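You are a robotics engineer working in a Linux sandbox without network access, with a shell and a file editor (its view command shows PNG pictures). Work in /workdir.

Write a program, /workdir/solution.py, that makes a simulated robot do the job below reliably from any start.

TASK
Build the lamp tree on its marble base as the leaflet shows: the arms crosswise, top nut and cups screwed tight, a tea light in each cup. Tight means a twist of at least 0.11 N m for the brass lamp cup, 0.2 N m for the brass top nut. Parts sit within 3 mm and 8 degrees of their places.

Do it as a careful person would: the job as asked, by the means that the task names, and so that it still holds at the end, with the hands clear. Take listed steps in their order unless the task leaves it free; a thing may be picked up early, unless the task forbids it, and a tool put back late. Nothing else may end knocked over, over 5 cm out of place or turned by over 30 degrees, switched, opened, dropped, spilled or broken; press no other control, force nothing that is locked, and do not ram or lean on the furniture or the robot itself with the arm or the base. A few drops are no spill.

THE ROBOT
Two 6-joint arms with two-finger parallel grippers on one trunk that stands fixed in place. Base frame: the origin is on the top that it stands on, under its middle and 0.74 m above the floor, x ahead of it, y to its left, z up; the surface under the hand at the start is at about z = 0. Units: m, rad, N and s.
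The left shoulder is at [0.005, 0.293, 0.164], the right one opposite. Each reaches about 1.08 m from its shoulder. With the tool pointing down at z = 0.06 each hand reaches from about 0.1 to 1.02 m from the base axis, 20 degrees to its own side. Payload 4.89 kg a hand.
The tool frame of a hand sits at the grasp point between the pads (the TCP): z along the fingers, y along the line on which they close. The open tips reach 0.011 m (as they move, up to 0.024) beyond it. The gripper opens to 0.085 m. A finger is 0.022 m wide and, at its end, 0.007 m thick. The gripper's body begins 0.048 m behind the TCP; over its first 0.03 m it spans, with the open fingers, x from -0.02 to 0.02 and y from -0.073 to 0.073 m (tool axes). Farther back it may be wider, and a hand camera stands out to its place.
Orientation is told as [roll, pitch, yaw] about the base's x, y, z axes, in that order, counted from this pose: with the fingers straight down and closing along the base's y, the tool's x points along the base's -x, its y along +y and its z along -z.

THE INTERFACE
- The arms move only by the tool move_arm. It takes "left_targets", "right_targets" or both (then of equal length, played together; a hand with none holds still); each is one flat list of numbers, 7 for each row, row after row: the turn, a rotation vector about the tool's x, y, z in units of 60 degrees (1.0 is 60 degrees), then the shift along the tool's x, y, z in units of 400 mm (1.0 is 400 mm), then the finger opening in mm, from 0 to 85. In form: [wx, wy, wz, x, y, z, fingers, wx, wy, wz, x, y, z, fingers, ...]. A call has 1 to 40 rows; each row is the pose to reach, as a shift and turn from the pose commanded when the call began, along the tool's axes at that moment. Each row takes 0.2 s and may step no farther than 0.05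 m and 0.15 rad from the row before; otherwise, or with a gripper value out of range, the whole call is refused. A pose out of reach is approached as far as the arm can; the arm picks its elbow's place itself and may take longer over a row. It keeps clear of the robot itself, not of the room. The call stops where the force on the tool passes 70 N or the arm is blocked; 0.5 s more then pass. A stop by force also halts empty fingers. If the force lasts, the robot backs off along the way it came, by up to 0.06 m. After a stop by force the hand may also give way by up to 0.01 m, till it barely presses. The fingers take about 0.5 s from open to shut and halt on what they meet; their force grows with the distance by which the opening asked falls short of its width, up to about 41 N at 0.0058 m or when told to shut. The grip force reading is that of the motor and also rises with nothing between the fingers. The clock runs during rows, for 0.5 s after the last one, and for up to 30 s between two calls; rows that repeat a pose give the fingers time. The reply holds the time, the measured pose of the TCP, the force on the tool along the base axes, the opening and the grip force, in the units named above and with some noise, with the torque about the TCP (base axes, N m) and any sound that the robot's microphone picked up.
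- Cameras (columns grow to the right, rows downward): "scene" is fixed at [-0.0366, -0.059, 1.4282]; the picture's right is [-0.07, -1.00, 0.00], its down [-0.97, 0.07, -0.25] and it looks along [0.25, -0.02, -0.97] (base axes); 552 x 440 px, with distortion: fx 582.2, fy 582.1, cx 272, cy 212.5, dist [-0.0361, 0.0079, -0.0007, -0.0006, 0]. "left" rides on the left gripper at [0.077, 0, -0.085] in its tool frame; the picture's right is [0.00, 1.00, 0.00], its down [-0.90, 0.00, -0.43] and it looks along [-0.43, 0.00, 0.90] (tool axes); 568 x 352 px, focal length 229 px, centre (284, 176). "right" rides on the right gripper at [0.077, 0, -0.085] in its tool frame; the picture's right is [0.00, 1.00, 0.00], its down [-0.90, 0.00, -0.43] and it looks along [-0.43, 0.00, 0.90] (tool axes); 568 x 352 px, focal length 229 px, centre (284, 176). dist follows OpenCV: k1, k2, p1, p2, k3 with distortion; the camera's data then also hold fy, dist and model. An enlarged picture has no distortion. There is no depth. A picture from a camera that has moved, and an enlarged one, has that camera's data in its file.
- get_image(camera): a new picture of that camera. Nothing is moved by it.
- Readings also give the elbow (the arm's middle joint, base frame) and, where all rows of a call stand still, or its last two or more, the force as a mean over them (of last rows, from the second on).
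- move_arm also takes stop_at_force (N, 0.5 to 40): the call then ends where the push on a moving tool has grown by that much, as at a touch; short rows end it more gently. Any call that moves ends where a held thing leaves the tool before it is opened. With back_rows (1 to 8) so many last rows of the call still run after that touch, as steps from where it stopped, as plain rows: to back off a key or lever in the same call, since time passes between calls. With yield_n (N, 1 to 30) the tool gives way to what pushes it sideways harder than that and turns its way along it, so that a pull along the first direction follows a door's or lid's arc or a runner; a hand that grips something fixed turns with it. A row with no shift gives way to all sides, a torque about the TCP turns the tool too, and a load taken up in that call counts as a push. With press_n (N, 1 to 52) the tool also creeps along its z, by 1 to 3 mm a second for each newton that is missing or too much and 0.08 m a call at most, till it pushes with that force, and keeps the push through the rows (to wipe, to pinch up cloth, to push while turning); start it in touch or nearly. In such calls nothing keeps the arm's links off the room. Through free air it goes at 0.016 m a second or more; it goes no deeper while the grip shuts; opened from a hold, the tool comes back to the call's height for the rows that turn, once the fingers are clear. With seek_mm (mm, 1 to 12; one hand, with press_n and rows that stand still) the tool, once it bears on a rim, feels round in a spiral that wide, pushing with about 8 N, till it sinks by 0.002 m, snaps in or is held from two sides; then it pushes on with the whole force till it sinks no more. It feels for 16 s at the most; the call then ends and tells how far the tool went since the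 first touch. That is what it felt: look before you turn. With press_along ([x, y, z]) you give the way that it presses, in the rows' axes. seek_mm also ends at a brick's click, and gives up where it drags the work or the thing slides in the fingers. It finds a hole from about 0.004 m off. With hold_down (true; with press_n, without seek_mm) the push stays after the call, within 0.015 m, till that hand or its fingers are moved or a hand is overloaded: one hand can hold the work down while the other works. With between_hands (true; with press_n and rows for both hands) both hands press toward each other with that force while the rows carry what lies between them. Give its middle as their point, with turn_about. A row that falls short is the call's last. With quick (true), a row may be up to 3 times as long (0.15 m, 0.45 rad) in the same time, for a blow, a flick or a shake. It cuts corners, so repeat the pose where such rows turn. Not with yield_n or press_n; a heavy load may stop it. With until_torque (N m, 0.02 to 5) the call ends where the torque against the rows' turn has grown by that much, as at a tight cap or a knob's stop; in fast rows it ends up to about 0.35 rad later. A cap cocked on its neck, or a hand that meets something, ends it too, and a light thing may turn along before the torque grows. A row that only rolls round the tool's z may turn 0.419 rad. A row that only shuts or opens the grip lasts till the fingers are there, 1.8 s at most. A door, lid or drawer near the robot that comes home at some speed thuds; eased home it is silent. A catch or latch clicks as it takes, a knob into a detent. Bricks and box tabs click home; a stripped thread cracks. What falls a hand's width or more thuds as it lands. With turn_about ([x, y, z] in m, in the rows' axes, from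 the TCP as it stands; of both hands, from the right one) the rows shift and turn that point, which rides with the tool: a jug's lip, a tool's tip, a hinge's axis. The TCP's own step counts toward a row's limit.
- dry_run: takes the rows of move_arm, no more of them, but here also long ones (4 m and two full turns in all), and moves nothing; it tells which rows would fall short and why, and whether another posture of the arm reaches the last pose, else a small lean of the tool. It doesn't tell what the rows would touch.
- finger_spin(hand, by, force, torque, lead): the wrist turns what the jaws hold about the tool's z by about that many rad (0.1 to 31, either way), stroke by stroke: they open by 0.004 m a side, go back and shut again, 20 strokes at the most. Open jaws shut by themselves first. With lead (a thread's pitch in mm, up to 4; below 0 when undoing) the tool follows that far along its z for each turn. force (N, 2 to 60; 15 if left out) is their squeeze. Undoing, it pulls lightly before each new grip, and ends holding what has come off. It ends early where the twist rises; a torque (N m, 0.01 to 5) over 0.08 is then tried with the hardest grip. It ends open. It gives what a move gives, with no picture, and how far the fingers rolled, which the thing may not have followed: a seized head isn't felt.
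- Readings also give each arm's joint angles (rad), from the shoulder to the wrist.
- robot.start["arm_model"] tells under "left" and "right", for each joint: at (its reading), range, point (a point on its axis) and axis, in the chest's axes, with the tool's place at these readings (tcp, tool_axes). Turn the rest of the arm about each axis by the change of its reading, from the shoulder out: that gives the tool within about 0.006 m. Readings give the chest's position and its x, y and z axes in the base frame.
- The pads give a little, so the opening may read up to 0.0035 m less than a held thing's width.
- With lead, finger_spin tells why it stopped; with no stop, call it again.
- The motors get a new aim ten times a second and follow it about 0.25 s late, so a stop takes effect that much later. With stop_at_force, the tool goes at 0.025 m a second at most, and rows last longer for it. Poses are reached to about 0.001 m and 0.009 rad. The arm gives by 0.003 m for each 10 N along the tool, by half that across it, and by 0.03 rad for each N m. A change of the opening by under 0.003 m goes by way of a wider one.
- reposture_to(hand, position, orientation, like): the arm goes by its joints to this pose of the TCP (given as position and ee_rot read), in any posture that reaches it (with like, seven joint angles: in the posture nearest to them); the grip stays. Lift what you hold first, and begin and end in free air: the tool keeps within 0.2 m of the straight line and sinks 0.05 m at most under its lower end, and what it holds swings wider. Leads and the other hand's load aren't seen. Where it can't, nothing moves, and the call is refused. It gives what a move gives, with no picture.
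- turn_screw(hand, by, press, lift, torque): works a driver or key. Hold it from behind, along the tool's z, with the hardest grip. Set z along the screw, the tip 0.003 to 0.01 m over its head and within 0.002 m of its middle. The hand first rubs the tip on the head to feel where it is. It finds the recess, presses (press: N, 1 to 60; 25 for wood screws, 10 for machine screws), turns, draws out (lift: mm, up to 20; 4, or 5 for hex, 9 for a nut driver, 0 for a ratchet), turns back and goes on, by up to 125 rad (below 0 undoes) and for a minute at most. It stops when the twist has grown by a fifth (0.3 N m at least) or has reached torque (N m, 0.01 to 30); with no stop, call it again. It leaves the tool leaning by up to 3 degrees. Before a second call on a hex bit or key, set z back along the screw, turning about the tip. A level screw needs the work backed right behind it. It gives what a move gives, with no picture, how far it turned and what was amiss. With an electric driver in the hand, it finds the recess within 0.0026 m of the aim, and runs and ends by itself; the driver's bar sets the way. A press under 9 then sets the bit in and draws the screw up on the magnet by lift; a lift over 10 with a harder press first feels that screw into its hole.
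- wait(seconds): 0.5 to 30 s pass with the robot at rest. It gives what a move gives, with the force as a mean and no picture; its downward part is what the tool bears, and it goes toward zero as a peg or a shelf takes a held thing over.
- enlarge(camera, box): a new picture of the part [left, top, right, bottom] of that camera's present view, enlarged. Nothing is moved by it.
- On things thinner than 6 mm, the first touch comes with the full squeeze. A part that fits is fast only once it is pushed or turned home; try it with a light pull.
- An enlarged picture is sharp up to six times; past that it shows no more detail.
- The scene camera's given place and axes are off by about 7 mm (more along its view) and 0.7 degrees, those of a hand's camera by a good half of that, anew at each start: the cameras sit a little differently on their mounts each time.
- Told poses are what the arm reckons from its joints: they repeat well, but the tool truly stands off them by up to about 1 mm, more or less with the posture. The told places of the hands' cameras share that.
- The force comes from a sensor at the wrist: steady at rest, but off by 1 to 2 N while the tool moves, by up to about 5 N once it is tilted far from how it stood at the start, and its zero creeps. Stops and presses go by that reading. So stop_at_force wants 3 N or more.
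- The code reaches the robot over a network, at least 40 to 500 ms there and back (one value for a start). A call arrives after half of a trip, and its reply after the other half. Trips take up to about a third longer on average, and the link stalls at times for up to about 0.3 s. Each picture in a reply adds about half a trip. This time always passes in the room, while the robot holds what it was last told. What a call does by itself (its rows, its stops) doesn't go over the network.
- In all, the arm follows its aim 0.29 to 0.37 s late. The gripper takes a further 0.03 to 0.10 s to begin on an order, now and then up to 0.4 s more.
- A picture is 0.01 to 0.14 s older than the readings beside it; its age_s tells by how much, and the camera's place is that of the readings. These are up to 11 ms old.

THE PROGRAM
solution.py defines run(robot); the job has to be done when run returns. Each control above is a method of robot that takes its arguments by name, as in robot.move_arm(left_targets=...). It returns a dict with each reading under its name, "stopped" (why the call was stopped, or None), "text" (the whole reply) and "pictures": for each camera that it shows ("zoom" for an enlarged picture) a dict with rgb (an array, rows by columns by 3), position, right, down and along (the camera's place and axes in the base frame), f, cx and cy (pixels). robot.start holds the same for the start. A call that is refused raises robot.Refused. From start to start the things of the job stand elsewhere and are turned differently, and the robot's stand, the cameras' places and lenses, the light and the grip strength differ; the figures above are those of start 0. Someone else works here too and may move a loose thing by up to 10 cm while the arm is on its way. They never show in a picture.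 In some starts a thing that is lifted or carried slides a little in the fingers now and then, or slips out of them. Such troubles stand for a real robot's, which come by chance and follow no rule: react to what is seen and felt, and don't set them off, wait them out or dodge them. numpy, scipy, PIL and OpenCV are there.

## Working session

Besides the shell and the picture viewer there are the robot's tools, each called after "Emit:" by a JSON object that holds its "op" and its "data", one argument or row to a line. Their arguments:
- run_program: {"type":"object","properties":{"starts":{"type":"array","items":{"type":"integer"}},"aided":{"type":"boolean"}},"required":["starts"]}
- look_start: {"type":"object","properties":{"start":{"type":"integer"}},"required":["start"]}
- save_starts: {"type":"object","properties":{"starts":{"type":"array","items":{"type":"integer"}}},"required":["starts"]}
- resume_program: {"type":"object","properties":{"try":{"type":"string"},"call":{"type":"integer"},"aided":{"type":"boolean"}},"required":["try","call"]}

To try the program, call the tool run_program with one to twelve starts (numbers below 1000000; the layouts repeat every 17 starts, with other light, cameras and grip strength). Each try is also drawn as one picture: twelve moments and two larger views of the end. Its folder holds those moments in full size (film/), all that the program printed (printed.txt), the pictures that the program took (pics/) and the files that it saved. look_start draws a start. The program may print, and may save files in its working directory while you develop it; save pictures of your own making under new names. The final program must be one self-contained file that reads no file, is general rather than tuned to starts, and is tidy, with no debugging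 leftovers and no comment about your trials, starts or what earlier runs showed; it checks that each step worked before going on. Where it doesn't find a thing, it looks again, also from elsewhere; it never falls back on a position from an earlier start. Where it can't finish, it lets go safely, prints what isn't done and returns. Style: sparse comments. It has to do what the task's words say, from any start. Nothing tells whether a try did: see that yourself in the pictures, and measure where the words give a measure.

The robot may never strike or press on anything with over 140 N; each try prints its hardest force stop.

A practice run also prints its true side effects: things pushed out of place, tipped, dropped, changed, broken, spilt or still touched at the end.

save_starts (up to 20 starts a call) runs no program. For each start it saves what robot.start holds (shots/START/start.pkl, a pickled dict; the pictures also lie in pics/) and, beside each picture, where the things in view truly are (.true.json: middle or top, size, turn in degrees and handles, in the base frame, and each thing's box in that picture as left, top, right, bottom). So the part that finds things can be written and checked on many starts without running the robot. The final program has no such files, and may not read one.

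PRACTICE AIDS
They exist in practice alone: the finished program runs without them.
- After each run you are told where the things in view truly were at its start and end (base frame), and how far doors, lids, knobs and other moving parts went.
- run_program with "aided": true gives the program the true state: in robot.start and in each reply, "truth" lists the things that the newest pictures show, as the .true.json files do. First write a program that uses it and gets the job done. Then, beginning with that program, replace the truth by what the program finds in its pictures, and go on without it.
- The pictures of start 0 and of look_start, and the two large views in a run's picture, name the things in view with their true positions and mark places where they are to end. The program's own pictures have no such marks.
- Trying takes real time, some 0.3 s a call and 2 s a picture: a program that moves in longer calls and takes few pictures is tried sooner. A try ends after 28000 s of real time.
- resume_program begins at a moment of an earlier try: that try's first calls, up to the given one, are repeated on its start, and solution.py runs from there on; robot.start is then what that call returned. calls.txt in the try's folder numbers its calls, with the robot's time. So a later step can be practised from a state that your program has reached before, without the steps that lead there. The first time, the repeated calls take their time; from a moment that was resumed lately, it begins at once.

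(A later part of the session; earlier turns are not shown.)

```bash
cd /workdir && sed -n 160,166p runs/016_start0/trace.txt | cut -c1-260; sed -n 186,240p runs/016_start0/trace.txt | cut -c1-200; cat runs/016_start0/printed.txt | tail -5
```

```text
[ 506.5 c393 p64]   fit basex1 pics[63, 64] sup 0.86 at [ 0.2396  0.0407 -0.0001] moved [-0.1 -0.8 -0.1] err [-0.4 -0.3 -0. ] tilt 0/0.0 dyaw -0.5 0.2s
[ 509.2 c396 p65]   fit top nutx1 pics[65] sup 0.90 at [0.2393 0.0409 0.1961] moved [-0.2  0.2 -0.9] err [-0.7  1.1 -0.9] tilt 0/0.4 0.1s
[ 509.2 c396 p65]   fit top nutx1 pics[65] sup 0.89 at [0.2394 0.0411 0.1955] moved [-0.2  0.5 -1.5] err [-0.6  1.5 -1.5] tilt 0/0.9 0.0s
[ 509.2 c396 p65]   fit top nutx1 pics[65] sup 0.89 at [0.2394 0.0412 0.1955] moved [-0.2  0.5 -1.5] err [-0.6  1.5 -1.5] tilt 0/0.9 0.0s
[ 516.3 c403 p65]    mv right 11 {'stop_at_force': 4.0} [0.2399, 0.041, 0.191] [-0.002, 0.0, 1.449] F [1.1, 1.2, 0.6] T [0.05, -0.02, 0.01] w 0.0269 41.1 | stopped in row 10 (right hand): the force on the tool changed by as much as was asked; the commanded pos
[ 520.1 c404 p65] approach Approach(room=np.float64(0.008599325557053089), yaw=np.float64(1.4398966328953167), swing=np.float64(4.712388980384684))
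[ 548.9 c416 p65] tq .5 [0.01 0.01 0.01 0.01 0.   0.  ] tq 3 [0.01 0.01 0.   0.   0.   0.  ]
[ 795.1 c466 p72]   fit cupx1 pics[72] sup 0.81 at [0.2267 0.1391 0.1213] moved [ 0.4 -0.7 -2.2] err [ 0.6 -0.9 -1.2] tilt 0/0.1 0.1s
[ 802.2 c473 p72]    mv left 12 {'stop_at_force': 4.0} [0.2258, 0.1398, 0.1211] [0.0, 0.002, -1.171] F [-1.7, 0.4, 0.8] T [0.02, -0.13, -0.04] w 0.0453 41.1 | stopped in row 12 (left hand): the force 
[ 806.5 c474 p72] approach Approach(room=np.float64(0.011529017120599748), yaw=np.float64(-1.1780972450961746), swing=np.float64(4.712388980384684))
[ 835.3 c486 p72] tq .5 [-0.05 -0.05 -0.05 -0.04 -0.03 -0.03] tq 3 [-0.03 -0.03 -0.03 -0.05 -0.04 -0.03]
[ 855.3 c487 p72] spin {'by': 4, 'force': 15, 'torque': 0.05, 'lead': 1.0} rolled 0.84 in 20.0 [ 0.226   0.1403  0.1214 -2.01   -0.004 ] 0.0672 | fingers rolled: 3.997 / strokes: 3
[ 874.3 c488 p72] spin {'by': 4, 'force': 15, 'torque': 0.05, 'lead': 1.0} rolled 0.84 in 19.0 [ 0.2257  0.1406  0.1209 -2.847  -0.004 ] 0.0672 | fingers rolled: 3.997 / strokes: 2
[ 902.8 c489 p72] spin {'by': 4, 'force': 15, 'torque': 0.05, 'lead': 1.0} rolled -2.3 in 28.5 [ 0.224   0.141   0.1207 -0.56    0.002 ] 0.0672 | fingers rolled: 3.997 / strokes: 3
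[ 924.3 c490 p72] spin {'by': 4, 'force': 15, 'torque': 0.05, 'lead': 1.0} rolled 0.82 in 21.5 [ 0.2241  0.1404  0.1205 -1.3941 -0.004 ] 0.0672 | fingers rolled: 3.997 / strokes: 3
[ 952.2 c491 p72] spin {'by': 4, 'force': 15, 'torque': 0.05, 'lead': 1.0} rolled -0.59 in 27.9 [ 0.224   0.141   0.1205 -0.8049  0.004 ] 0.0676 | fingers rolled: 2.269 / strokes: 4 / stopped: the twi
[ 952.2 c491 p72] MARK cup
[ 959.8 c497 p72] -0.175 0.01 [ 0.01 -0.02 -0.02] [-0.5  0.3  0.4] 
[ 964.2 c501 p72] -0.147 0.0 [ 0.   -0.01 -0.01] [-0.1  0.3  0.5] 
[ 968.7 c505 p72] -0.116 0.02 [ 0.02  0.01 -0.01] [0.  0.7 0.6] 
[ 973.1 c509 p72] -0.086 0.03 [0.01 0.01 0.01] [-1.1  0.9  0.9] 
[ 977.5 c513 p72] -0.051 0.04 [0.02 0.02 0.02] [-0.4  0.1  0. ] 
[ 982.0 c517 p72] -0.027 0.05 [0.06 0.06 0.03] [0.  0.7 0.3] 
[ 986.5 c521 p72] 0.007 0.08 [0.07 0.06 0.05] [0.8 0.1 0.1] 
[ 990.9 c525 p72] 0.040 0.09 [0.06 0.04 0.06] [0.4 0.1 0. ] 
[ 995.3 c529 p72] 0.069 0.11 [0.08 0.06 0.06] [0.3 0.1 0. ] 
[ 999.8 c533 p72] 0.096 0.11 [0.08 0.07 0.05] [-0.3  0.1  0.1] 
[1004.2 c537 p72] 0.127 0.14 [0.12 0.08 0.05] [-0.2 -0.3  0.3] 
[1008.7 c541 p72] 0.160 0.14 [-0.01 -0.03 -0.04] [-0.8  0.2  0.4] 
[1013.1 c545 p72] 0.188 0.15 [0.15 0.1  0.06] [0.4 0.1 0.4] 
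[1017.6 c549 p72] 0.221 0.15 [0.11 0.1  0.11] [ 1.1  0.7 -0.1] 
[1022.0 c553 p72] 0.242 0.16 [0.17 0.17 0.15] [ 1.  -0.3  0. ] 
[1026.5 c557 p72] 0.281 0.15 [0.12 0.11 0.08] [0.6 0.3 0. ] 
[1030.9 c561 p72] 0.307 0.15 [0.14 0.12 0.14] [1.  3.8 0.7] 
[1035.3 c565 p72] 0.340 0.14 [0.1  0.1  0.09] [0.3 0.3 0.2] 
[1039.8 c569 p72] 0.361 0.38 [0.38 0.36 0.37] [3.2 3.2 0. ] 
[1044.2 c573 p72] 0.397 0.56 [0.45 0.43 0.42] [3.  1.2 0.2] 
[1048.7 c577 p72] 0.420 0.71 [0.64 0.64 0.64] [5.1 3.4 0.5] 
[1053.1 c581 p72] 0.443 0.82 [0.84 0.8  0.83] [ 6.9  4.5 -0.1] 
[1057.7 c585 p72] 0.474 0.89 [0.85 0.83 0.85] [6.4 3.4 0.2] 
[1062.2 c589 p72] 0.502 0.88 [0.75 0.81 0.84] [6.9 2.9 0.2] 
[1066.7 c593 p72] 0.535 0.68 [0.67 0.66 0.69] [4.3 7.2 1. ] 
[1071.1 c597 p72] 0.563 0.71 [0.71 0.7  0.64] [4.1 3.6 0.3] 
[1075.5 c601 p72] 0.598 0.66 [0.62 0.65 0.61] [5.2 1.7 0.4] 
[1080.0 c605 p72] 0.623 0.59 [0.59 0.56 0.55] [4.4 2.5 0.3] 
[1084.5 c609 p72] 0.659 0.48 [0.46 0.45 0.48] [4.6 2.4 0.2] 
[1088.9 c613 p72] 0.691 0.45 [0.43 0.42 0.43] [ 3.6  0.9 -0.4] 
[1093.3 c617 p72] 0.727 0.25 [0.25 0.25 0.25] [2.2 0.7 0.8] 
[1097.8 c621 p72] 0.762 0.23 [0.2  0.2  0.19] [0.7 0.4 0.6] 
[1102.2 c625 p72] 0.790 0.31 [0.28 0.29 0.28] [2.6 0.  0.4] 
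[1106.7 c629 p72] 0.820 0.49 [0.48 0.47 0.42] [ 3.5 -0.4  0.6] 
[1111.1 c633 p72] 0.848 0.68 [0.6  0.63 0.57] [4.5 1.1 0.5] 
[1115.5 c637 p72] 0.863 0.77 [0.73 0.67 0.64] [5.7 1.9 0.2] 
[1120.0 c641 p72] 0.895 0.89 [0.95 0.8  0.84] [6.4 2.1 1. ] 
[1124.4 c645 p72] 0.926 0.76 [0.75 0.7  0.72] [6.1 1.6 0.1] 
[1128.9 c649 p72] 0.954 0.7 [0.67 0.68 0.68] [6.3 0.9 0.2] 
[1133.3 c653 p72] 0.989 0.66 [0.56 0.55 0.55] [5.  0.5 0.3] 
[1133.3 c653 p72] Traceback (most recent call last):
  File "solution.py", line 1783, in run
    m.build(); print('done')
    ~~~~~~~^^
  File "solution.py", line 1664, in build
^^^^^^^^
  File "solution.py", line 1775, in screw
    raise Trouble('end')
<run_path>.Trouble: end
```

```bash
cd /workdir && grep -n -A75 ">> screw" runs/015_start0/trace.txt | cut -c1-230 | head -90
```

```text
261:[ 435.1 c323 p68] >> screw
262-[ 435.1 c323 p68] screw right top nut@[0.2395 0.0408 0.157 ] [np.float64(0.009), np.float64(1.44), np.float64(4.712)]
263-[ 435.1 c324 p68]    mv right 17 {'until_torque': 0.06} [0.2393, 0.041, 0.1912] [0.002, -0.021, -0.902] F [3.8, -3.1, -0.1] T [0.0, 0.04, 0.03] w 0.0269 40.6 | None | 
264-[ 441.7 c325 p68]    wt [0.2393, 0.041, 0.1912] [0.002, -0.021, -0.904] F [3.9, -3.3, -0.1] T [0.03, 0.04, 0.03] w 0.0269 41.0
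265-[ 442.8 c326 p68]    mv right 1 {} [0.2393, 0.041, 0.1912] [0.002, -0.021, -0.904] F [0.0, 0.2, 0.6] T [-0.02, 0.01, 0.0] w 0.0357 0.1 | None | 
266-[ 444.6 c327 p68]    mv right 12 {} [0.2382, 0.0418, 0.1915] [0.015, 0.002, -2.463] F [-0.2, 0.1, 0.3] T [-0.02, -0.03, 0.0] w 0.0357 0.1 | None | 
267-[ 447.8 c328 p68]    wt [0.2382, 0.0418, 0.1916] [0.016, 0.002, -2.466] F [-0.2, 0.1, 0.2] T [-0.01, -0.03, 0.0] w 0.0357 0.1
268-[ 449.0 c329 p68]    mv right 1 {} [0.2393, 0.0418, 0.1907] [0.002, 0.002, -2.483] F [-0.2, 0.1, 0.1] T [-0.02, -0.02, 0.01] w 0.0357 0.0 | None | 
269-[ 450.0 c330 p68]    wt [0.2393, 0.0417, 0.1907] [0.004, 0.002, -2.483] F [-0.2, 0.1, 0.0] T [-0.02, -0.03, 0.0] w 0.0357 0.2
270-[ 451.1 c331 p68]    mv right 1 {} [0.2394, 0.0416, 0.1916] [-0.004, -0.005, -2.483] F [0.1, 0.0, 0.5] T [0.0, 0.03, 0.0] w 0.0357 0.1 | None | 
271-[ 452.1 c332 p68]    wt [0.2394, 0.0415, 0.1915] [-0.004, -0.005, -2.483] F [0.3, -0.2, -0.1] T [0.03, 0.06, 0.01] w 0.0357 0.1
272-[ 453.3 c333 p68]    mv right 1 {} [0.2394, 0.0414, 0.1915] [0.004, 0.002, -2.493] F [0.2, 0.0, 0.3] T [0.01, 0.02, 0.0] w 0.0357 0.0 | None | 
273-[ 454.2 c334 p68]    wt [0.2393, 0.0415, 0.1915] [0.002, 0.002, -2.493] F [0.1, 0.2, 0.2] T [-0.02, 0.01, 0.0] w 0.0357 0.0
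274-[ 455.4 c335 p68]    mv right 1 {} [0.2398, 0.0411, 0.1916] [0.004, 0.002, -2.493] F [1.9, -1.7, 0.5] T [-0.04, -0.01, -0.01] w 0.0269 6.8 | None | 
275-[ 456.6 c336 p68]    wt [0.2398, 0.0411, 0.1916] [0.004, 0.002, -2.493] F [1.9, -1.4, 0.4] T [-0.08, -0.02, -0.01] w 0.0269 6.4
276-[ 457.8 c337 p68]    mv right 1 {} [0.2399, 0.0409, 0.1916] [0.004, 0.002, -2.493] F [0.3, -0.1, 0.2] T [-0.05, -0.01, -0.02] w 0.0269 6.0 | None | 
277-[ 458.7 c338 p68]    mv right 34 {'until_torque': 0.06} [0.2401, 0.0407, 0.1906] [0.002, 0.007, -0.901] F [-0.4, -4.5, 1.1] T [-0.07, 0.07, 0.03] w 0.0265 6.6 | None | 
278-[ 470.7 c339 p68]    wt [0.2401, 0.0407, 0.1906] [0.002, 0.005, -0.901] F [-0.5, -4.3, 0.8] T [-0.11, 0.06, 0.03] w 0.0265 6.0
279-[ 471.9 c340 p68]    mv right 1 {} [0.24, 0.0407, 0.1905] [0.002, 0.005, -0.902] F [0.0, 0.0, 0.3] T [0.01, 0.01, 0.0] w 0.0363 0.1 | None | 
280-[ 473.5 c341 p68]    mv right 12 {} [0.2399, 0.0415, 0.1903] [-0.012, 0.004, -2.466] F [0.2, 0.2, 0.4] T [-0.01, 0.03, 0.0] w 0.0363 0.2 | None | 
281-[ 476.7 c342 p68]    wt [0.2399, 0.0414, 0.1903] [-0.012, 0.003, -2.47] F [-0.2, -0.1, 0.1] T [0.03, -0.03, 0.0] w 0.0363 0.0
282-[ 477.8 c343 p68]    mv right 1 {} [0.2398, 0.0414, 0.1902] [0.0, 0.004, -2.487] F [0.1, 0.0, 0.2] T [-0.01, 0.02, 0.0] w 0.0363 0.0 | None | 
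283-[ 478.8 c344 p68]    wt [0.2398, 0.0415, 0.1902] [0.007, -0.002, -2.487] F [-0.3, 0.0, 0.3] T [0.0, -0.04, -0.01] w 0.0363 0.1
284-[ 479.9 c345 p68]    mv right 1 {} [0.2396, 0.0406, 0.1902] [0.0, 0.004, -2.487] F [-0.2, 0.3, 0.4] T [-0.04, -0.01, -0.01] w 0.0363 0.0 | None | 
285-[ 481.0 c346 p68]    wt [0.2396, 0.0405, 0.1901] [0.0, 0.004, -2.487] F [0.0, 0.1, 0.0] T [-0.01, 0.02, 0.0] w 0.0363 0.1
286-[ 482.1 c347 p68]    mv right 1 {} [0.2398, 0.0412, 0.1901] [-0.005, -0.003, -2.487] F [0.0, 0.4, 0.1] T [-0.05, 0.0, 0.0] w 0.0363 0.2 | None | 
287-[ 483.1 c348 p68]    wt [0.24, 0.0412, 0.1901] [-0.005, -0.003, -2.487] F [0.0, 0.2, -0.1] T [-0.02, 0.0, -0.01] w 0.0363 0.1
288-[ 484.2 c349 p68]    mv right 1 {} [0.2401, 0.0411, 0.1902] [-0.004, -0.003, -2.487] F [0.1, -3.8, 0.6] T [-0.03, 0.06, 0.01] w 0.0265 11.9 | None | 
289-[ 485.6 c350 p68]    wt [0.2401, 0.0411, 0.1902] [-0.004, -0.005, -2.487] F [-0.2, -4.0, 0.9] T [0.02, 0.02, 0.0] w 0.0265 11.1
290-[ 486.8 c351 p68]    mv right 1 {} [0.2401, 0.041, 0.1903] [-0.004, -0.003, -2.487] F [0.0, -0.4, 0.3] T [-0.01, 0.0, -0.01] w 0.0265 11.3 | None | 
291-[ 487.8 c352 p68]    mv right 34 {'until_torque': 0.06} [0.2394, 0.0413, 0.1895] [-0.004, -0.007, -0.904] F [0.1, 0.1, 0.3] T [0.02, -0.02, 0.03] w 0.0265 10.7 | None | 
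292-[ 500.1 c353 p68]    wt [0.2394, 0.0413, 0.1895] [-0.004, -0.007, -0.902] F [0.1, 0.2, 0.2] T [0.01, -0.02, 0.01] w 0.0265 10.9
293-[ 501.3 c354 p68]    mv right 1 {} [0.2394, 0.0412, 0.1895] [-0.004, -0.007, -0.902] F [-0.3, 0.0, 0.2] T [0.01, -0.04, 0.0] w 0.0363 0.0 | None | 
294-[ 502.5 c355 p68]    mv right 12 {} [0.2394, 0.0413, 0.1893] [0.003, 0.002, -2.47] F [0.1, 0.1, 0.2] T [-0.02, 0.02, 0.01] w 0.0363 0.0 | None | 
295-[ 505.7 c356 p68]    wt [0.2394, 0.0412, 0.1892] [0.003, 0.002, -2.473] F [0.3, -0.2, 0.1] T [0.02, 0.05, 0.0] w 0.0363 0.0
296-[ 506.8 c357 p68]    mv right 1 {} [0.2392, 0.0402, 0.1891] [-0.002, -0.004, -2.482] F [-0.1, 0.0, 0.4] T [0.01, 0.0, 0.0] w 0.0363 0.1 | None | 
297-[ 507.8 c358 p68]    wt [0.2394, 0.0402, 0.1891] [-0.002, -0.004, -2.482] F [0.1, 0.1, 0.4] T [-0.01, 0.02, 0.0] w 0.0363 0.0
298-[ 509.0 c359 p68]    mv right 1 {} [0.2393, 0.0402, 0.1901] [0.003, 0.002, -2.491] F [0.2, 0.4, 0.0] T [-0.05, 0.03, 0.0] w 0.0363 0.0 | None | 
299-[ 510.0 c360 p68]    wt [0.2392, 0.0402, 0.1901] [0.003, 0.002, -2.491] F [0.1, 0.4, 0.1] T [-0.05, 0.03, -0.01] w 0.0363 0.0
300-[ 511.1 c361 p68]    mv right 1 {} [0.2405, 0.0414, 0.189] [-0.002, -0.004, -2.482] F [-0.1, -0.1, 0.4] T [0.01, -0.01, 0.0] w 0.0363 0.1 | None | 
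301-[ 512.1 c362 p68]    wt [0.2405, 0.0414, 0.189] [0.0, -0.003, -2.483] F [-0.1, -0.1, 0.4] T [0.01, -0.01, 0.0] w 0.0363 0.1
302-[ 513.2 c363 p68]    mv right 1 {} [0.2405, 0.0415, 0.189] [0.0, -0.003, -2.483] F [-0.2, -0.1, 0.5] T [0.02, -0.01, 0.02] w 0.0265 10.6 | None | 
303-[ 514.6 c364 p68]    wt [0.2405, 0.0415, 0.189] [0.0, -0.003, -2.483] F [-0.2, 0.0, 0.3] T [0.03, -0.01, 0.02] w 0.0265 11.2
304-[ 515.8 c365 p68]    mv right 34 {'until_torque': 0.06} [0.2391, 0.0416, 0.1881] [0.003, -0.004, -0.903] F [0.5, 0.6, 0.2] T [0.03, 0.03, 0.0] w 0.0265 11.2 | None | 
305-[ 525.4 c366 p68]    wt [0.2391, 0.0416, 0.1881] [0.003, -0.003, -0.901] F [0.5, 0.2, 0.1] T [0.06, 0.02, -0.01] w 0.0265 11.4
306-[ 526.5 c367 p68]    mv right 1 {} [0.2391, 0.0404, 0.1883] [0.003, -0.003, -0.901] F [0.0, -0.2, 0.1] T [0.04, 0.02, -0.01] w 0.0363 0.1 | None | 
307-[ 527.7 c368 p68]    mv right 12 {} [0.2385, 0.0413, 0.1877] [0.004, 0.004, -2.468] F [0.2, -0.2, 0.4] T [0.03, 0.03, -0.01] w 0.0363 0.0 | None | 
308-[ 530.9 c369 p68]    wt [0.2384, 0.0412, 0.1876] [0.004, 0.004, -2.47] F [-0.1, -0.1, 0.3] T [0.01, 0.0, 0.0] w 0.0363 0.1
309-[ 532.0 c370 p68]    mv right 1 {} [0.2393, 0.0401, 0.1887] [-0.003, -0.004, -2.487] F [0.0, 0.1, 0.3] T [-0.02, 0.02, -0.02] w 0.0363 0.1 | None | 
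310-[ 533.0 c371 p68]    wt [0.2395, 0.0402, 0.1887] [-0.003, -0.004, -2.487] F [0.1, 0.1, 0.3] T [0.0, 0.04, -0.02] w 0.0363 0.0
311-[ 534.2 c372 p68]    mv right 1 {} [0.2406, 0.0412, 0.1888] [0.004, 0.003, -2.487] F [-0.1, 0.1, 0.4] T [-0.01, 0.0, -0.02] w 0.0363 0.0 | None | 
312-[ 535.2 c373 p68]    wt [0.2404, 0.0412, 0.1888] [0.004, 0.003, -2.487] F [0.1, 0.1, 0.2] T [-0.01, 0.02, -0.01] w 0.0363 0.1
313-[ 536.3 c374 p68]    mv right 1 {} [0.2393, 0.0402, 0.1885] [-0.003, -0.004, -2.487] F [0.0, 0.1, 0.1] T [-0.02, 0.02, 0.0] w 0.0363 0.0 | None | 
314-[ 537.3 c375 p68]    wt [0.2395, 0.0402, 0.1885] [-0.003, -0.004, -2.487] F [-0.1, 0.0, 0.1] T [0.0, 0.0, 0.0] w 0.0363 0.1
315-[ 538.5 c376 p68]    mv right 1 {} [0.2393, 0.0404, 0.1885] [-0.005, -0.002, -2.487] F [-0.2, 0.4, 0.6] T [-0.04, -0.01, 0.0] w 0.0265 11.9 | None | 
316-[ 539.9 c377 p68]    wt [0.2393, 0.0404, 0.1885] [-0.005, -0.002, -2.487] F [-0.2, 0.1, 0.3] T [0.01, -0.03, 0.02] w 0.0265 11.5
317-[ 541.0 c378 p68]    mv right 34 {'until_torque': 0.06} [0.2401, 0.0404, 0.1876] [-0.005, -0.003, -0.906] F [0.0, 0.7, 0.5] T [0.01, 0.0, 0.0] w 0.0265 11.5 | None | 
318-[ 548.6 c379 p68]    wt [0.2401, 0.0404, 0.1876] [-0.005, -0.003, -0.904] F [-0.2, 0.2, 0.3] T [-0.03, 0.02, -0.04] w 0.0265 11.1
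319-[ 549.7 c380 p68]    mv right 1 {} [0.2401, 0.0404, 0.1876] [-0.005, -0.003, -0.904] F [0.1, 0.6, 0.2] T [-0.07, 0.04, -0.01] w 0.0363 0.0 | None | 
320-[ 550.9 c381 p68]    mv right 12 {} [0.2402, 0.0403, 0.1873] [0.009, -0.003, -2.468] F [-0.2, 0.2, 0.5] T [-0.03, -0.01, 0.0] w 0.0363 0.1 | None | 
321-[ 554.1 c382 p68]    wt [0.24, 0.0403, 0.1873] [0.008, -0.004, -2.471] F [0.1, 0.2, 0.4] T [-0.03, 0.02, 0.0] w 0.0363 0.1
322-[ 555.3 c383 p68]    mv right 1 {} [0.2401, 0.0404, 0.1873] [-0.004, -0.003, -2.487] F [0.3, 0.0, 0.3] T [0.0, 0.06, -0.01] w 0.0363 0.0 | None | 
323-[ 556.2 c384 p68]    wt [0.2401, 0.0402, 0.1873] [-0.004, -0.003, -2.489] F [0.2, 0.2, 0.2] T [-0.03, 0.04, -0.01] w 0.0363 0.1
324-[ 557.4 c385 p68]    mv right 1 {} [0.2392, 0.0405, 0.1873] [0.002, 0.004, -2.489] F [0.5, 0.0, 0.3] T [0.0, 0.09, 0.0] w 0.0363 0.1 | None | 
325-[ 558.4 c386 p68]    wt [0.239, 0.0405, 0.1872] [0.002, 0.004, -2.489] F [0.1, 0.0, 0.5] T [0.0, 0.02, 0.0] w 0.0363 0.0
326-[ 559.5 c387 p68]    mv right 1 {} [0.2402, 0.0404, 0.1873] [0.002, 0.004, -2.489] F [0.0, -0.1, 0.4] T [0.01, 0.02, -0.01] w 0.0363 0.0 | None | 
327-[ 560.5 c388 p68]    wt [0.2402, 0.0403, 0.1872] [0.002, 0.004, -2.489] F [-0.2, -0.3, 0.5] T [0.04, -0.01, -0.01] w 0.0363 0.1
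328-[ 561.7 c389 p68]    mv right 1 {} [0.2398, 0.0408, 0.1874] [-0.003, -0.002, -2.487] F [0.0, 0.0, 0.6] T [0.02, 0.02, 0.0] w 0.0265 11.7 | None | 
329-[ 563.1 c390 p68]    wt [0.2398, 0.0408, 0.1874] [-0.003, -0.002, -2.487] F [0.0, -0.1, 0.3] T [0.0, 0.01, -0.01] w 0.0265 11.9
330-[ 564.2 c391 p68]    mv right 34 {'until_torque': 0.06} [0.2396, 0.0409, 0.1866] [-0.004, -0.002, -0.899] F [-0.2, 0.2, 0.4] T [-0.03, -0.03, 0.03] w 0.0265 11.9 | None | 
331-[ 575.4 c392 p68]    wt [0.2396, 0.0409, 0.1866] [-0.003, -0.002, -0.897] F [-0.3, 0.2, 0.1] T [-0.04, -0.02, 0.02] w 0.0265 11.4
332-[ 576.5 c393 p68]    mv right 1 {} [0.2396, 0.0409, 0.1866] [-0.004, -0.002, -0.899] F [-0.4, 0.1, 0.1] T [0.0, -0.05, 0.01] w 0.0363 0.1 | None | 
333-[ 577.7 c394 p68]    mv right 12 {} [0.2396, 0.0409, 0.1863] [0.004, -0.004, -2.466] F [0.0, 0.1, 0.3] T [0.0, 0.01, 0.01] w 0.0363 0.0 | None | 
334-[ 580.9 c395 p68]    wt [0.2397, 0.0409, 0.1863] [0.003, -0.003, -2.469] F [-0.3, 0.1, -0.1] T [0.0, -0.04, 0.0] w 0.0363 0.0
335-[ 582.1 c396 p68]    mv right 1 {} [0.2396, 0.0409, 0.1872] [0.004, -0.003, -2.487] F [0.0, -0.3, 0.4] T [0.05, 0.0, -0.01] w 0.0363 0.0 | None | 
336-[ 583.0 c397 p68]    wt [0.2396, 0.0409, 0.1872] [0.004, -0.003, -2.487] F [-0.1, -0.4, 0.4] T [0.07, -0.01, -0.01] w 0.0363 0.2
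```

```bash
cd /workdir && grep "ask" runs/016_start0/trace.txt | cut -c1-200
```

```text
[  82.9 c66 p30] ask [0.5, 0, 0] (0, 0, 0) got [0.  0.1 0. ] [0.  0.1 0. ] [ 0.    -0.005  0.   ] [ 0.546 -0.223  0.     1.887  1.667  1.574  0.546]
[  85.0 c68 p30] ask [0.5, 0, 0] (0, 0, 0) got [1.4 0.1 0.1] [1.4 0.1 0.1] [ 0.    -0.005  0.   ] [ 0.545 -0.222  0.     1.885  1.667  1.574  0.545]
[  87.2 c70 p30] ask [0.5, 0, 0] (0, 0, 0) got [0. 0. 0.] [0. 0. 0.] [ 0.    -0.005  0.   ] [ 0.545 -0.222  0.     1.885  1.667  1.574  0.545]
[  89.3 c72 p30] ask [-0.5, 0, 0] (0, 0, 0) got [0. 0. 0.] [0. 0. 0.] [ 0.    -0.005  0.   ] [ 0.545 -0.222  0.     1.885  1.667  1.574  0.545]
[  91.5 c74 p30] ask [-0.5, 0, 0] (0, 0, 0) got [0. 0. 0.] [0. 0. 0.] [ 0.    -0.005  0.   ] [ 0.545 -0.222  0.     1.885  1.667  1.574  0.545]
[  93.7 c76 p30] ask [-0.5, 0, 0] (0, 0, 0) got [-1.3  0.  -0.1] [-1.2  0.  -0.1] [ 0.    -0.005  0.   ] [ 0.546 -0.223  0.     1.887  1.667  1.574  0.546]
[  95.8 c78 p30] ask [0.2, 0, 0] (0, 0, 0) got [0. 0. 0.] [0. 0. 0.] [ 0.    -0.005  0.   ] [ 0.546 -0.223  0.     1.887  1.667  1.574  0.546]
[  98.0 c80 p30] ask [0.2, 0, 0] (0, 0, 0) got [0. 0. 0.] [0. 0. 0.] [ 0.    -0.005  0.   ] [ 0.546 -0.223  0.     1.887  1.667  1.574  0.546]
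[ 100.1 c82 p30] ask [0.2, 0, 0] (0, 0, 0) got [0. 0. 0.] [0. 0. 0.] [ 0.    -0.005  0.   ] [ 0.546 -0.223  0.     1.887  1.667  1.574  0.546]
[ 102.3 c84 p30] ask [-0.2, 0, 0] (0, 0, 0) got [0. 0. 0.] [0. 0. 0.] [ 0.    -0.005  0.   ] [ 0.546 -0.223  0.     1.887  1.667  1.574  0.546]
[ 104.4 c86 p30] ask [-0.2, 0, 0] (0, 0, 0) got [0. 0. 0.] [0. 0. 0.] [ 0.    -0.005  0.   ] [ 0.546 -0.223  0.     1.887  1.667  1.574  0.546]
[ 106.5 c88 p30] ask [1, 0, 0] (0, 0, 0) got [ 1.   0.  -0.2] [ 1.   0.  -0.2] [ 0.    -0.005  0.   ] [ 0.545 -0.222  0.     1.885  1.667  1.574  0.545]
[ 108.7 c90 p30] ask [-1, 0, 0] (0, 0, 0) got [-1.2  0.   0. ] [-1.1  0.   0. ] [ 0.    -0.005  0.   ] [ 0.546 -0.223  0.     1.887  1.667  1.574  0.546]
[ 110.8 c92 p30] ask [1, 0, 0] (0, 0, 0) got [ 1.   0.1 -0.1] [ 1.   0.1 -0.1] [ 0.    -0.005  0.   ] [ 0.545 -0.222  0.     1.885  1.669  1.574  0.545]
[ 113.0 c94 p30] ask [-1, 0, 0] (0, 0, 0) got [-1.   0.2  0.3] [-1.   0.2  0.3] [ 0.    -0.005  0.   ] [ 0.546 -0.223  0.     1.887  1.667  1.574  0.546]
[ 115.1 c96 p30] ask [0, 0, 0] (0, 0, 0) got [0. 0. 0.] [0. 0. 0.] [ 0.    -0.005  0.   ] [ 0.546 -0.223  0.     1.887  1.667  1.574  0.546]
[ 117.2 c98 p30] ask [0, 0, 0] (0, 0, 0) got [0. 0. 0.] [0. 0. 0.] [ 0.    -0.005  0.   ] [ 0.546 -0.223  0.     1.887  1.667  1.574  0.546]
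[ 119.4 c100 p30] ask [0, 0.5, 0] (0, 0, 0) got [0. 0. 0.] [0. 0. 0.] [ 0.    -0.005  0.   ] [ 0.546 -0.223  0.     1.887  1.667  1.574  0.546]
[ 121.5 c102 p30] ask [0, 0.5, 0] (0, 0, 0) got [ 0.1  0.9 -0.2] [ 0.   0.9 -0.2] [ 0.    -0.005  0.   ] [ 0.548 -0.22   0.     1.885  1.669  1.574  0.548]
[ 123.6 c104 p30] ask [0, -0.5, 0] (0, 0, 0) got [ 0.1 -1.1  0. ] [ 0.2 -1.1  0. ] [ 0.    -0.005  0.   ] [ 0.546 -0.223  0.     1.887  1.667  1.574  0.546]
[ 125.8 c106 p30] ask [0, -0.5, 0] (0, 0, 0) got [0. 0. 0.] [0. 0. 0.] [ 0.    -0.005  0.   ] [ 0.546 -0.223  0.     1.887  1.667  1.574  0.546]
[ 127.9 c108 p30] ask [0, 0.5, 0] (0, 0, 0) got [0. 0. 0.] [0. 0. 0.] [ 0.    -0.005  0.   ] [ 0.546 -0.223  0.     1.887  1.669  1.574  0.546]
[ 130.1 c110 p30] ask [0, 0, 0.5] (0, 0, 0) got [0. 0. 0.] [0. 0. 0.] [ 0.    -0.005  0.   ] [ 0.546 -0.223  0.     1.887  1.669  1.574  0.546]
[ 132.2 c112 p30] ask [0, 0, 0.5] (0, 0, 0) got [-0.3  0.   0.8] [-0.2  0.   0.8] [ 0.    -0.005  0.   ] [ 0.546 -0.223  0.     1.885  1.665  1.574  0.546]
[ 134.3 c114 p30] ask [0, 0, -0.5] (0, 0, 0) got [ 0.2  0.  -0.8] [ 0.2  0.  -0.8] [ 0.    -0.005  0.   ] [ 0.546 -0.223  0.     1.887  1.669  1.574  0.546]
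[ 136.6 c116 p30] ask [0, 0, -0.5] (0, 0, 0) got [0. 0. 0.] [0. 0. 0.] [ 0.    -0.005  0.   ] [ 0.546 -0.223  0.     1.887  1.669  1.574  0.546]
[ 138.7 c118 p30] ask [0, 0, 0.5] (0, 0, 0) got [0. 0. 0.] [0. 0. 0.] [ 0.    -0.005  0.   ] [ 0.546 -0.223  0.     1.887  1.669  1.574  0.546]
[ 140.8 c120 p30] ask [0, 0, 0] (0, 0.004, 0) got [ 0.   0.1 -0.1] [0. 0. 0.] [0.    0.004 0.   ] [ 0.543 -0.22   0.     1.883  1.66   1.569  0.543]
[ 143.0 c122 p30] ask [0, 0, 0] (0, 0.004, 0) got [0. 0. 0.] [0. 0. 0.] [0.    0.004 0.   ] [ 0.543 -0.22   0.     1.883  1.66   1.569  0.543]
[ 145.1 c124 p30] ask [0, 0, 0] (0, -0.004, 0) got [0. 0. 0.] [0. 0. 0.] [0.    0.004 0.   ] [ 0.543 -0.22   0.     1.883  1.66   1.569  0.543]
[ 147.2 c126 p30] ask [0, 0, 0] (0, -0.004, 0) got [0.1 0.  0. ] [-0.1  0.  -0.1] [ 0.    -0.005  0.   ] [ 0.546 -0.223  0.     1.887  1.669  1.574  0.546]
[ 149.4 c128 p30] ask [0, 0, 0] (0.004, 0, 0) got [0.  0.  0.1] [ 0.  -0.1  0. ] [ 0.009 -0.005  0.   ] [ 0.541 -0.227  0.     1.892  1.674  1.567  0.543]
[ 151.5 c130 p30] ask [0, 0, 0] (0.004, 0, 0) got [0. 0. 0.] [0. 0. 0.] [ 0.009 -0.005  0.   ] [ 0.541 -0.227  0.     1.892  1.674  1.567  0.543]
[ 153.7 c132 p30] ask [0, 0, 0] (-0.004, 0, 0) got [0. 0. 0.] [0. 0. 0.] [ 0.009 -0.005  0.   ] [ 0.541 -0.227  0.     1.892  1.674  1.567  0.543]
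[ 155.8 c134 p30] ask [0, 0, 0] (-0.004, 0, 0) got [0. 0. 0.] [0. 0. 0.] [ 0.009 -0.005  0.   ] [ 0.541 -0.227  0.     1.892  1.674  1.567  0.543]
[ 157.9 c136 p30] ask [0, 0, 0] (0, 0, 0.004) got [0. 0. 0.] [0. 0. 0.] [ 0.009 -0.005  0.   ] [ 0.541 -0.227  0.     1.892  1.674  1.567  0.543]
[ 160.1 c138 p30] ask [0, 0, 0] (0, 0, 0.004) got [ 0.1  0.  -0.1] [0.  0.1 0. ] [ 0.    -0.005  0.009] [ 0.546 -0.223  0.     1.887  1.669  1.574  0.538]
[ 162.2 c140 p30] ask [0, 0, 0] (0, 0, -0.004) got [0.1 0.  0. ] [0.1 0.  0. ] [ 0.    -0.005  0.   ] [ 0.546 -0.223  0.     1.887  1.669  1.574  0.546]
[ 164.3 c142 p30] ask [0, 0, 0] (0, 0, -0.004) got [0. 0. 0.] [-0.1  0.   0. ] [ 0.    -0.005  0.   ] [ 0.546 -0.223  0.     1.887  1.669  1.574  0.546]
[ 224.8 c188 p37]    mv right 13 {'stop_at_force': 4.0} [0.2454, 0.0312, 0.1248] [-0.003, 0.942, -1.054] F [-1.9, 1.1, 0.7] T [-0.28, -0.07, -0.07] w 0.0416 40.8 | stopped in row 3 (right hand): the f
[ 235.5 c195 p37]    mv right 10 {'stop_at_force': 5.5} [0.2451, 0.0305, 0.0605] [-0.003, 0.942, -1.054] F [-1.7, 1.7, 2.3] T [-0.35, -0.08, 0.01] w 0.0416 40.8 | stopped in row 9 (right hand): the fo
[ 311.9 c251 p44]    mv right 10 {'stop_at_force': 4.0} [0.2331, 0.0869, 0.1013] [0.007, -0.134, -1.421] F [0.1, -0.9, -0.8] T [0.09, 0.0, -0.01] w 0.0299 41.1 | stopped in row 8 (right hand): the for
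[ 386.0 c306 p51]    mv right 9 {'stop_at_force': 4.0} [0.2413, 0.035, 0.122] [-0.009, 0.684, -1.445] F [-0.9, 1.4, 2.6] T [-0.37, -0.06, 0.01] w 0.0352 40.1 | stopped in row 9 (right hand): the force
[ 456.9 c356 p58]    mv right 12 {'stop_at_force': 4.0} [0.2394, 0.0405, 0.1685] [-0.002, 0.01, -2.997] F [-0.2, -0.1, 0.8] T [0.0, 0.01, 0.02] w 0.0299 40.4 | stopped in row 12 (right hand): the forc
[ 516.3 c403 p65]    mv right 11 {'stop_at_force': 4.0} [0.2399, 0.041, 0.191] [-0.002, 0.0, 1.449] F [1.1, 1.2, 0.6] T [0.05, -0.02, 0.01] w 0.0269 41.1 | stopped in row 10 (right hand): the force on
[ 737.9 c423 p65] spin {'by': 20, 'force': 15, 'torque': 0.3, 'lead': 1.25} rolled -1.46 in 47.0 [ 0.2395  0.0407  0.1834 -0.192   0.014 ] 0.0407 | fingers rolled: 8.447 / strokes: 5 / stopped: the tw
[ 802.2 c473 p72]    mv left 12 {'stop_at_force': 4.0} [0.2258, 0.1398, 0.1211] [0.0, 0.002, -1.171] F [-1.7, 0.4, 0.8] T [0.02, -0.13, -0.04] w 0.0453 41.1 | stopped in row 12 (left hand): the force 
[ 952.2 c491 p72] spin {'by': 4, 'force': 15, 'torque': 0.05, 'lead': 1.0} rolled -0.59 in 27.9 [ 0.224   0.141   0.1205 -0.8049  0.004 ] 0.0676 | fingers rolled: 2.269 / strokes: 4 / stopped: the twi
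```

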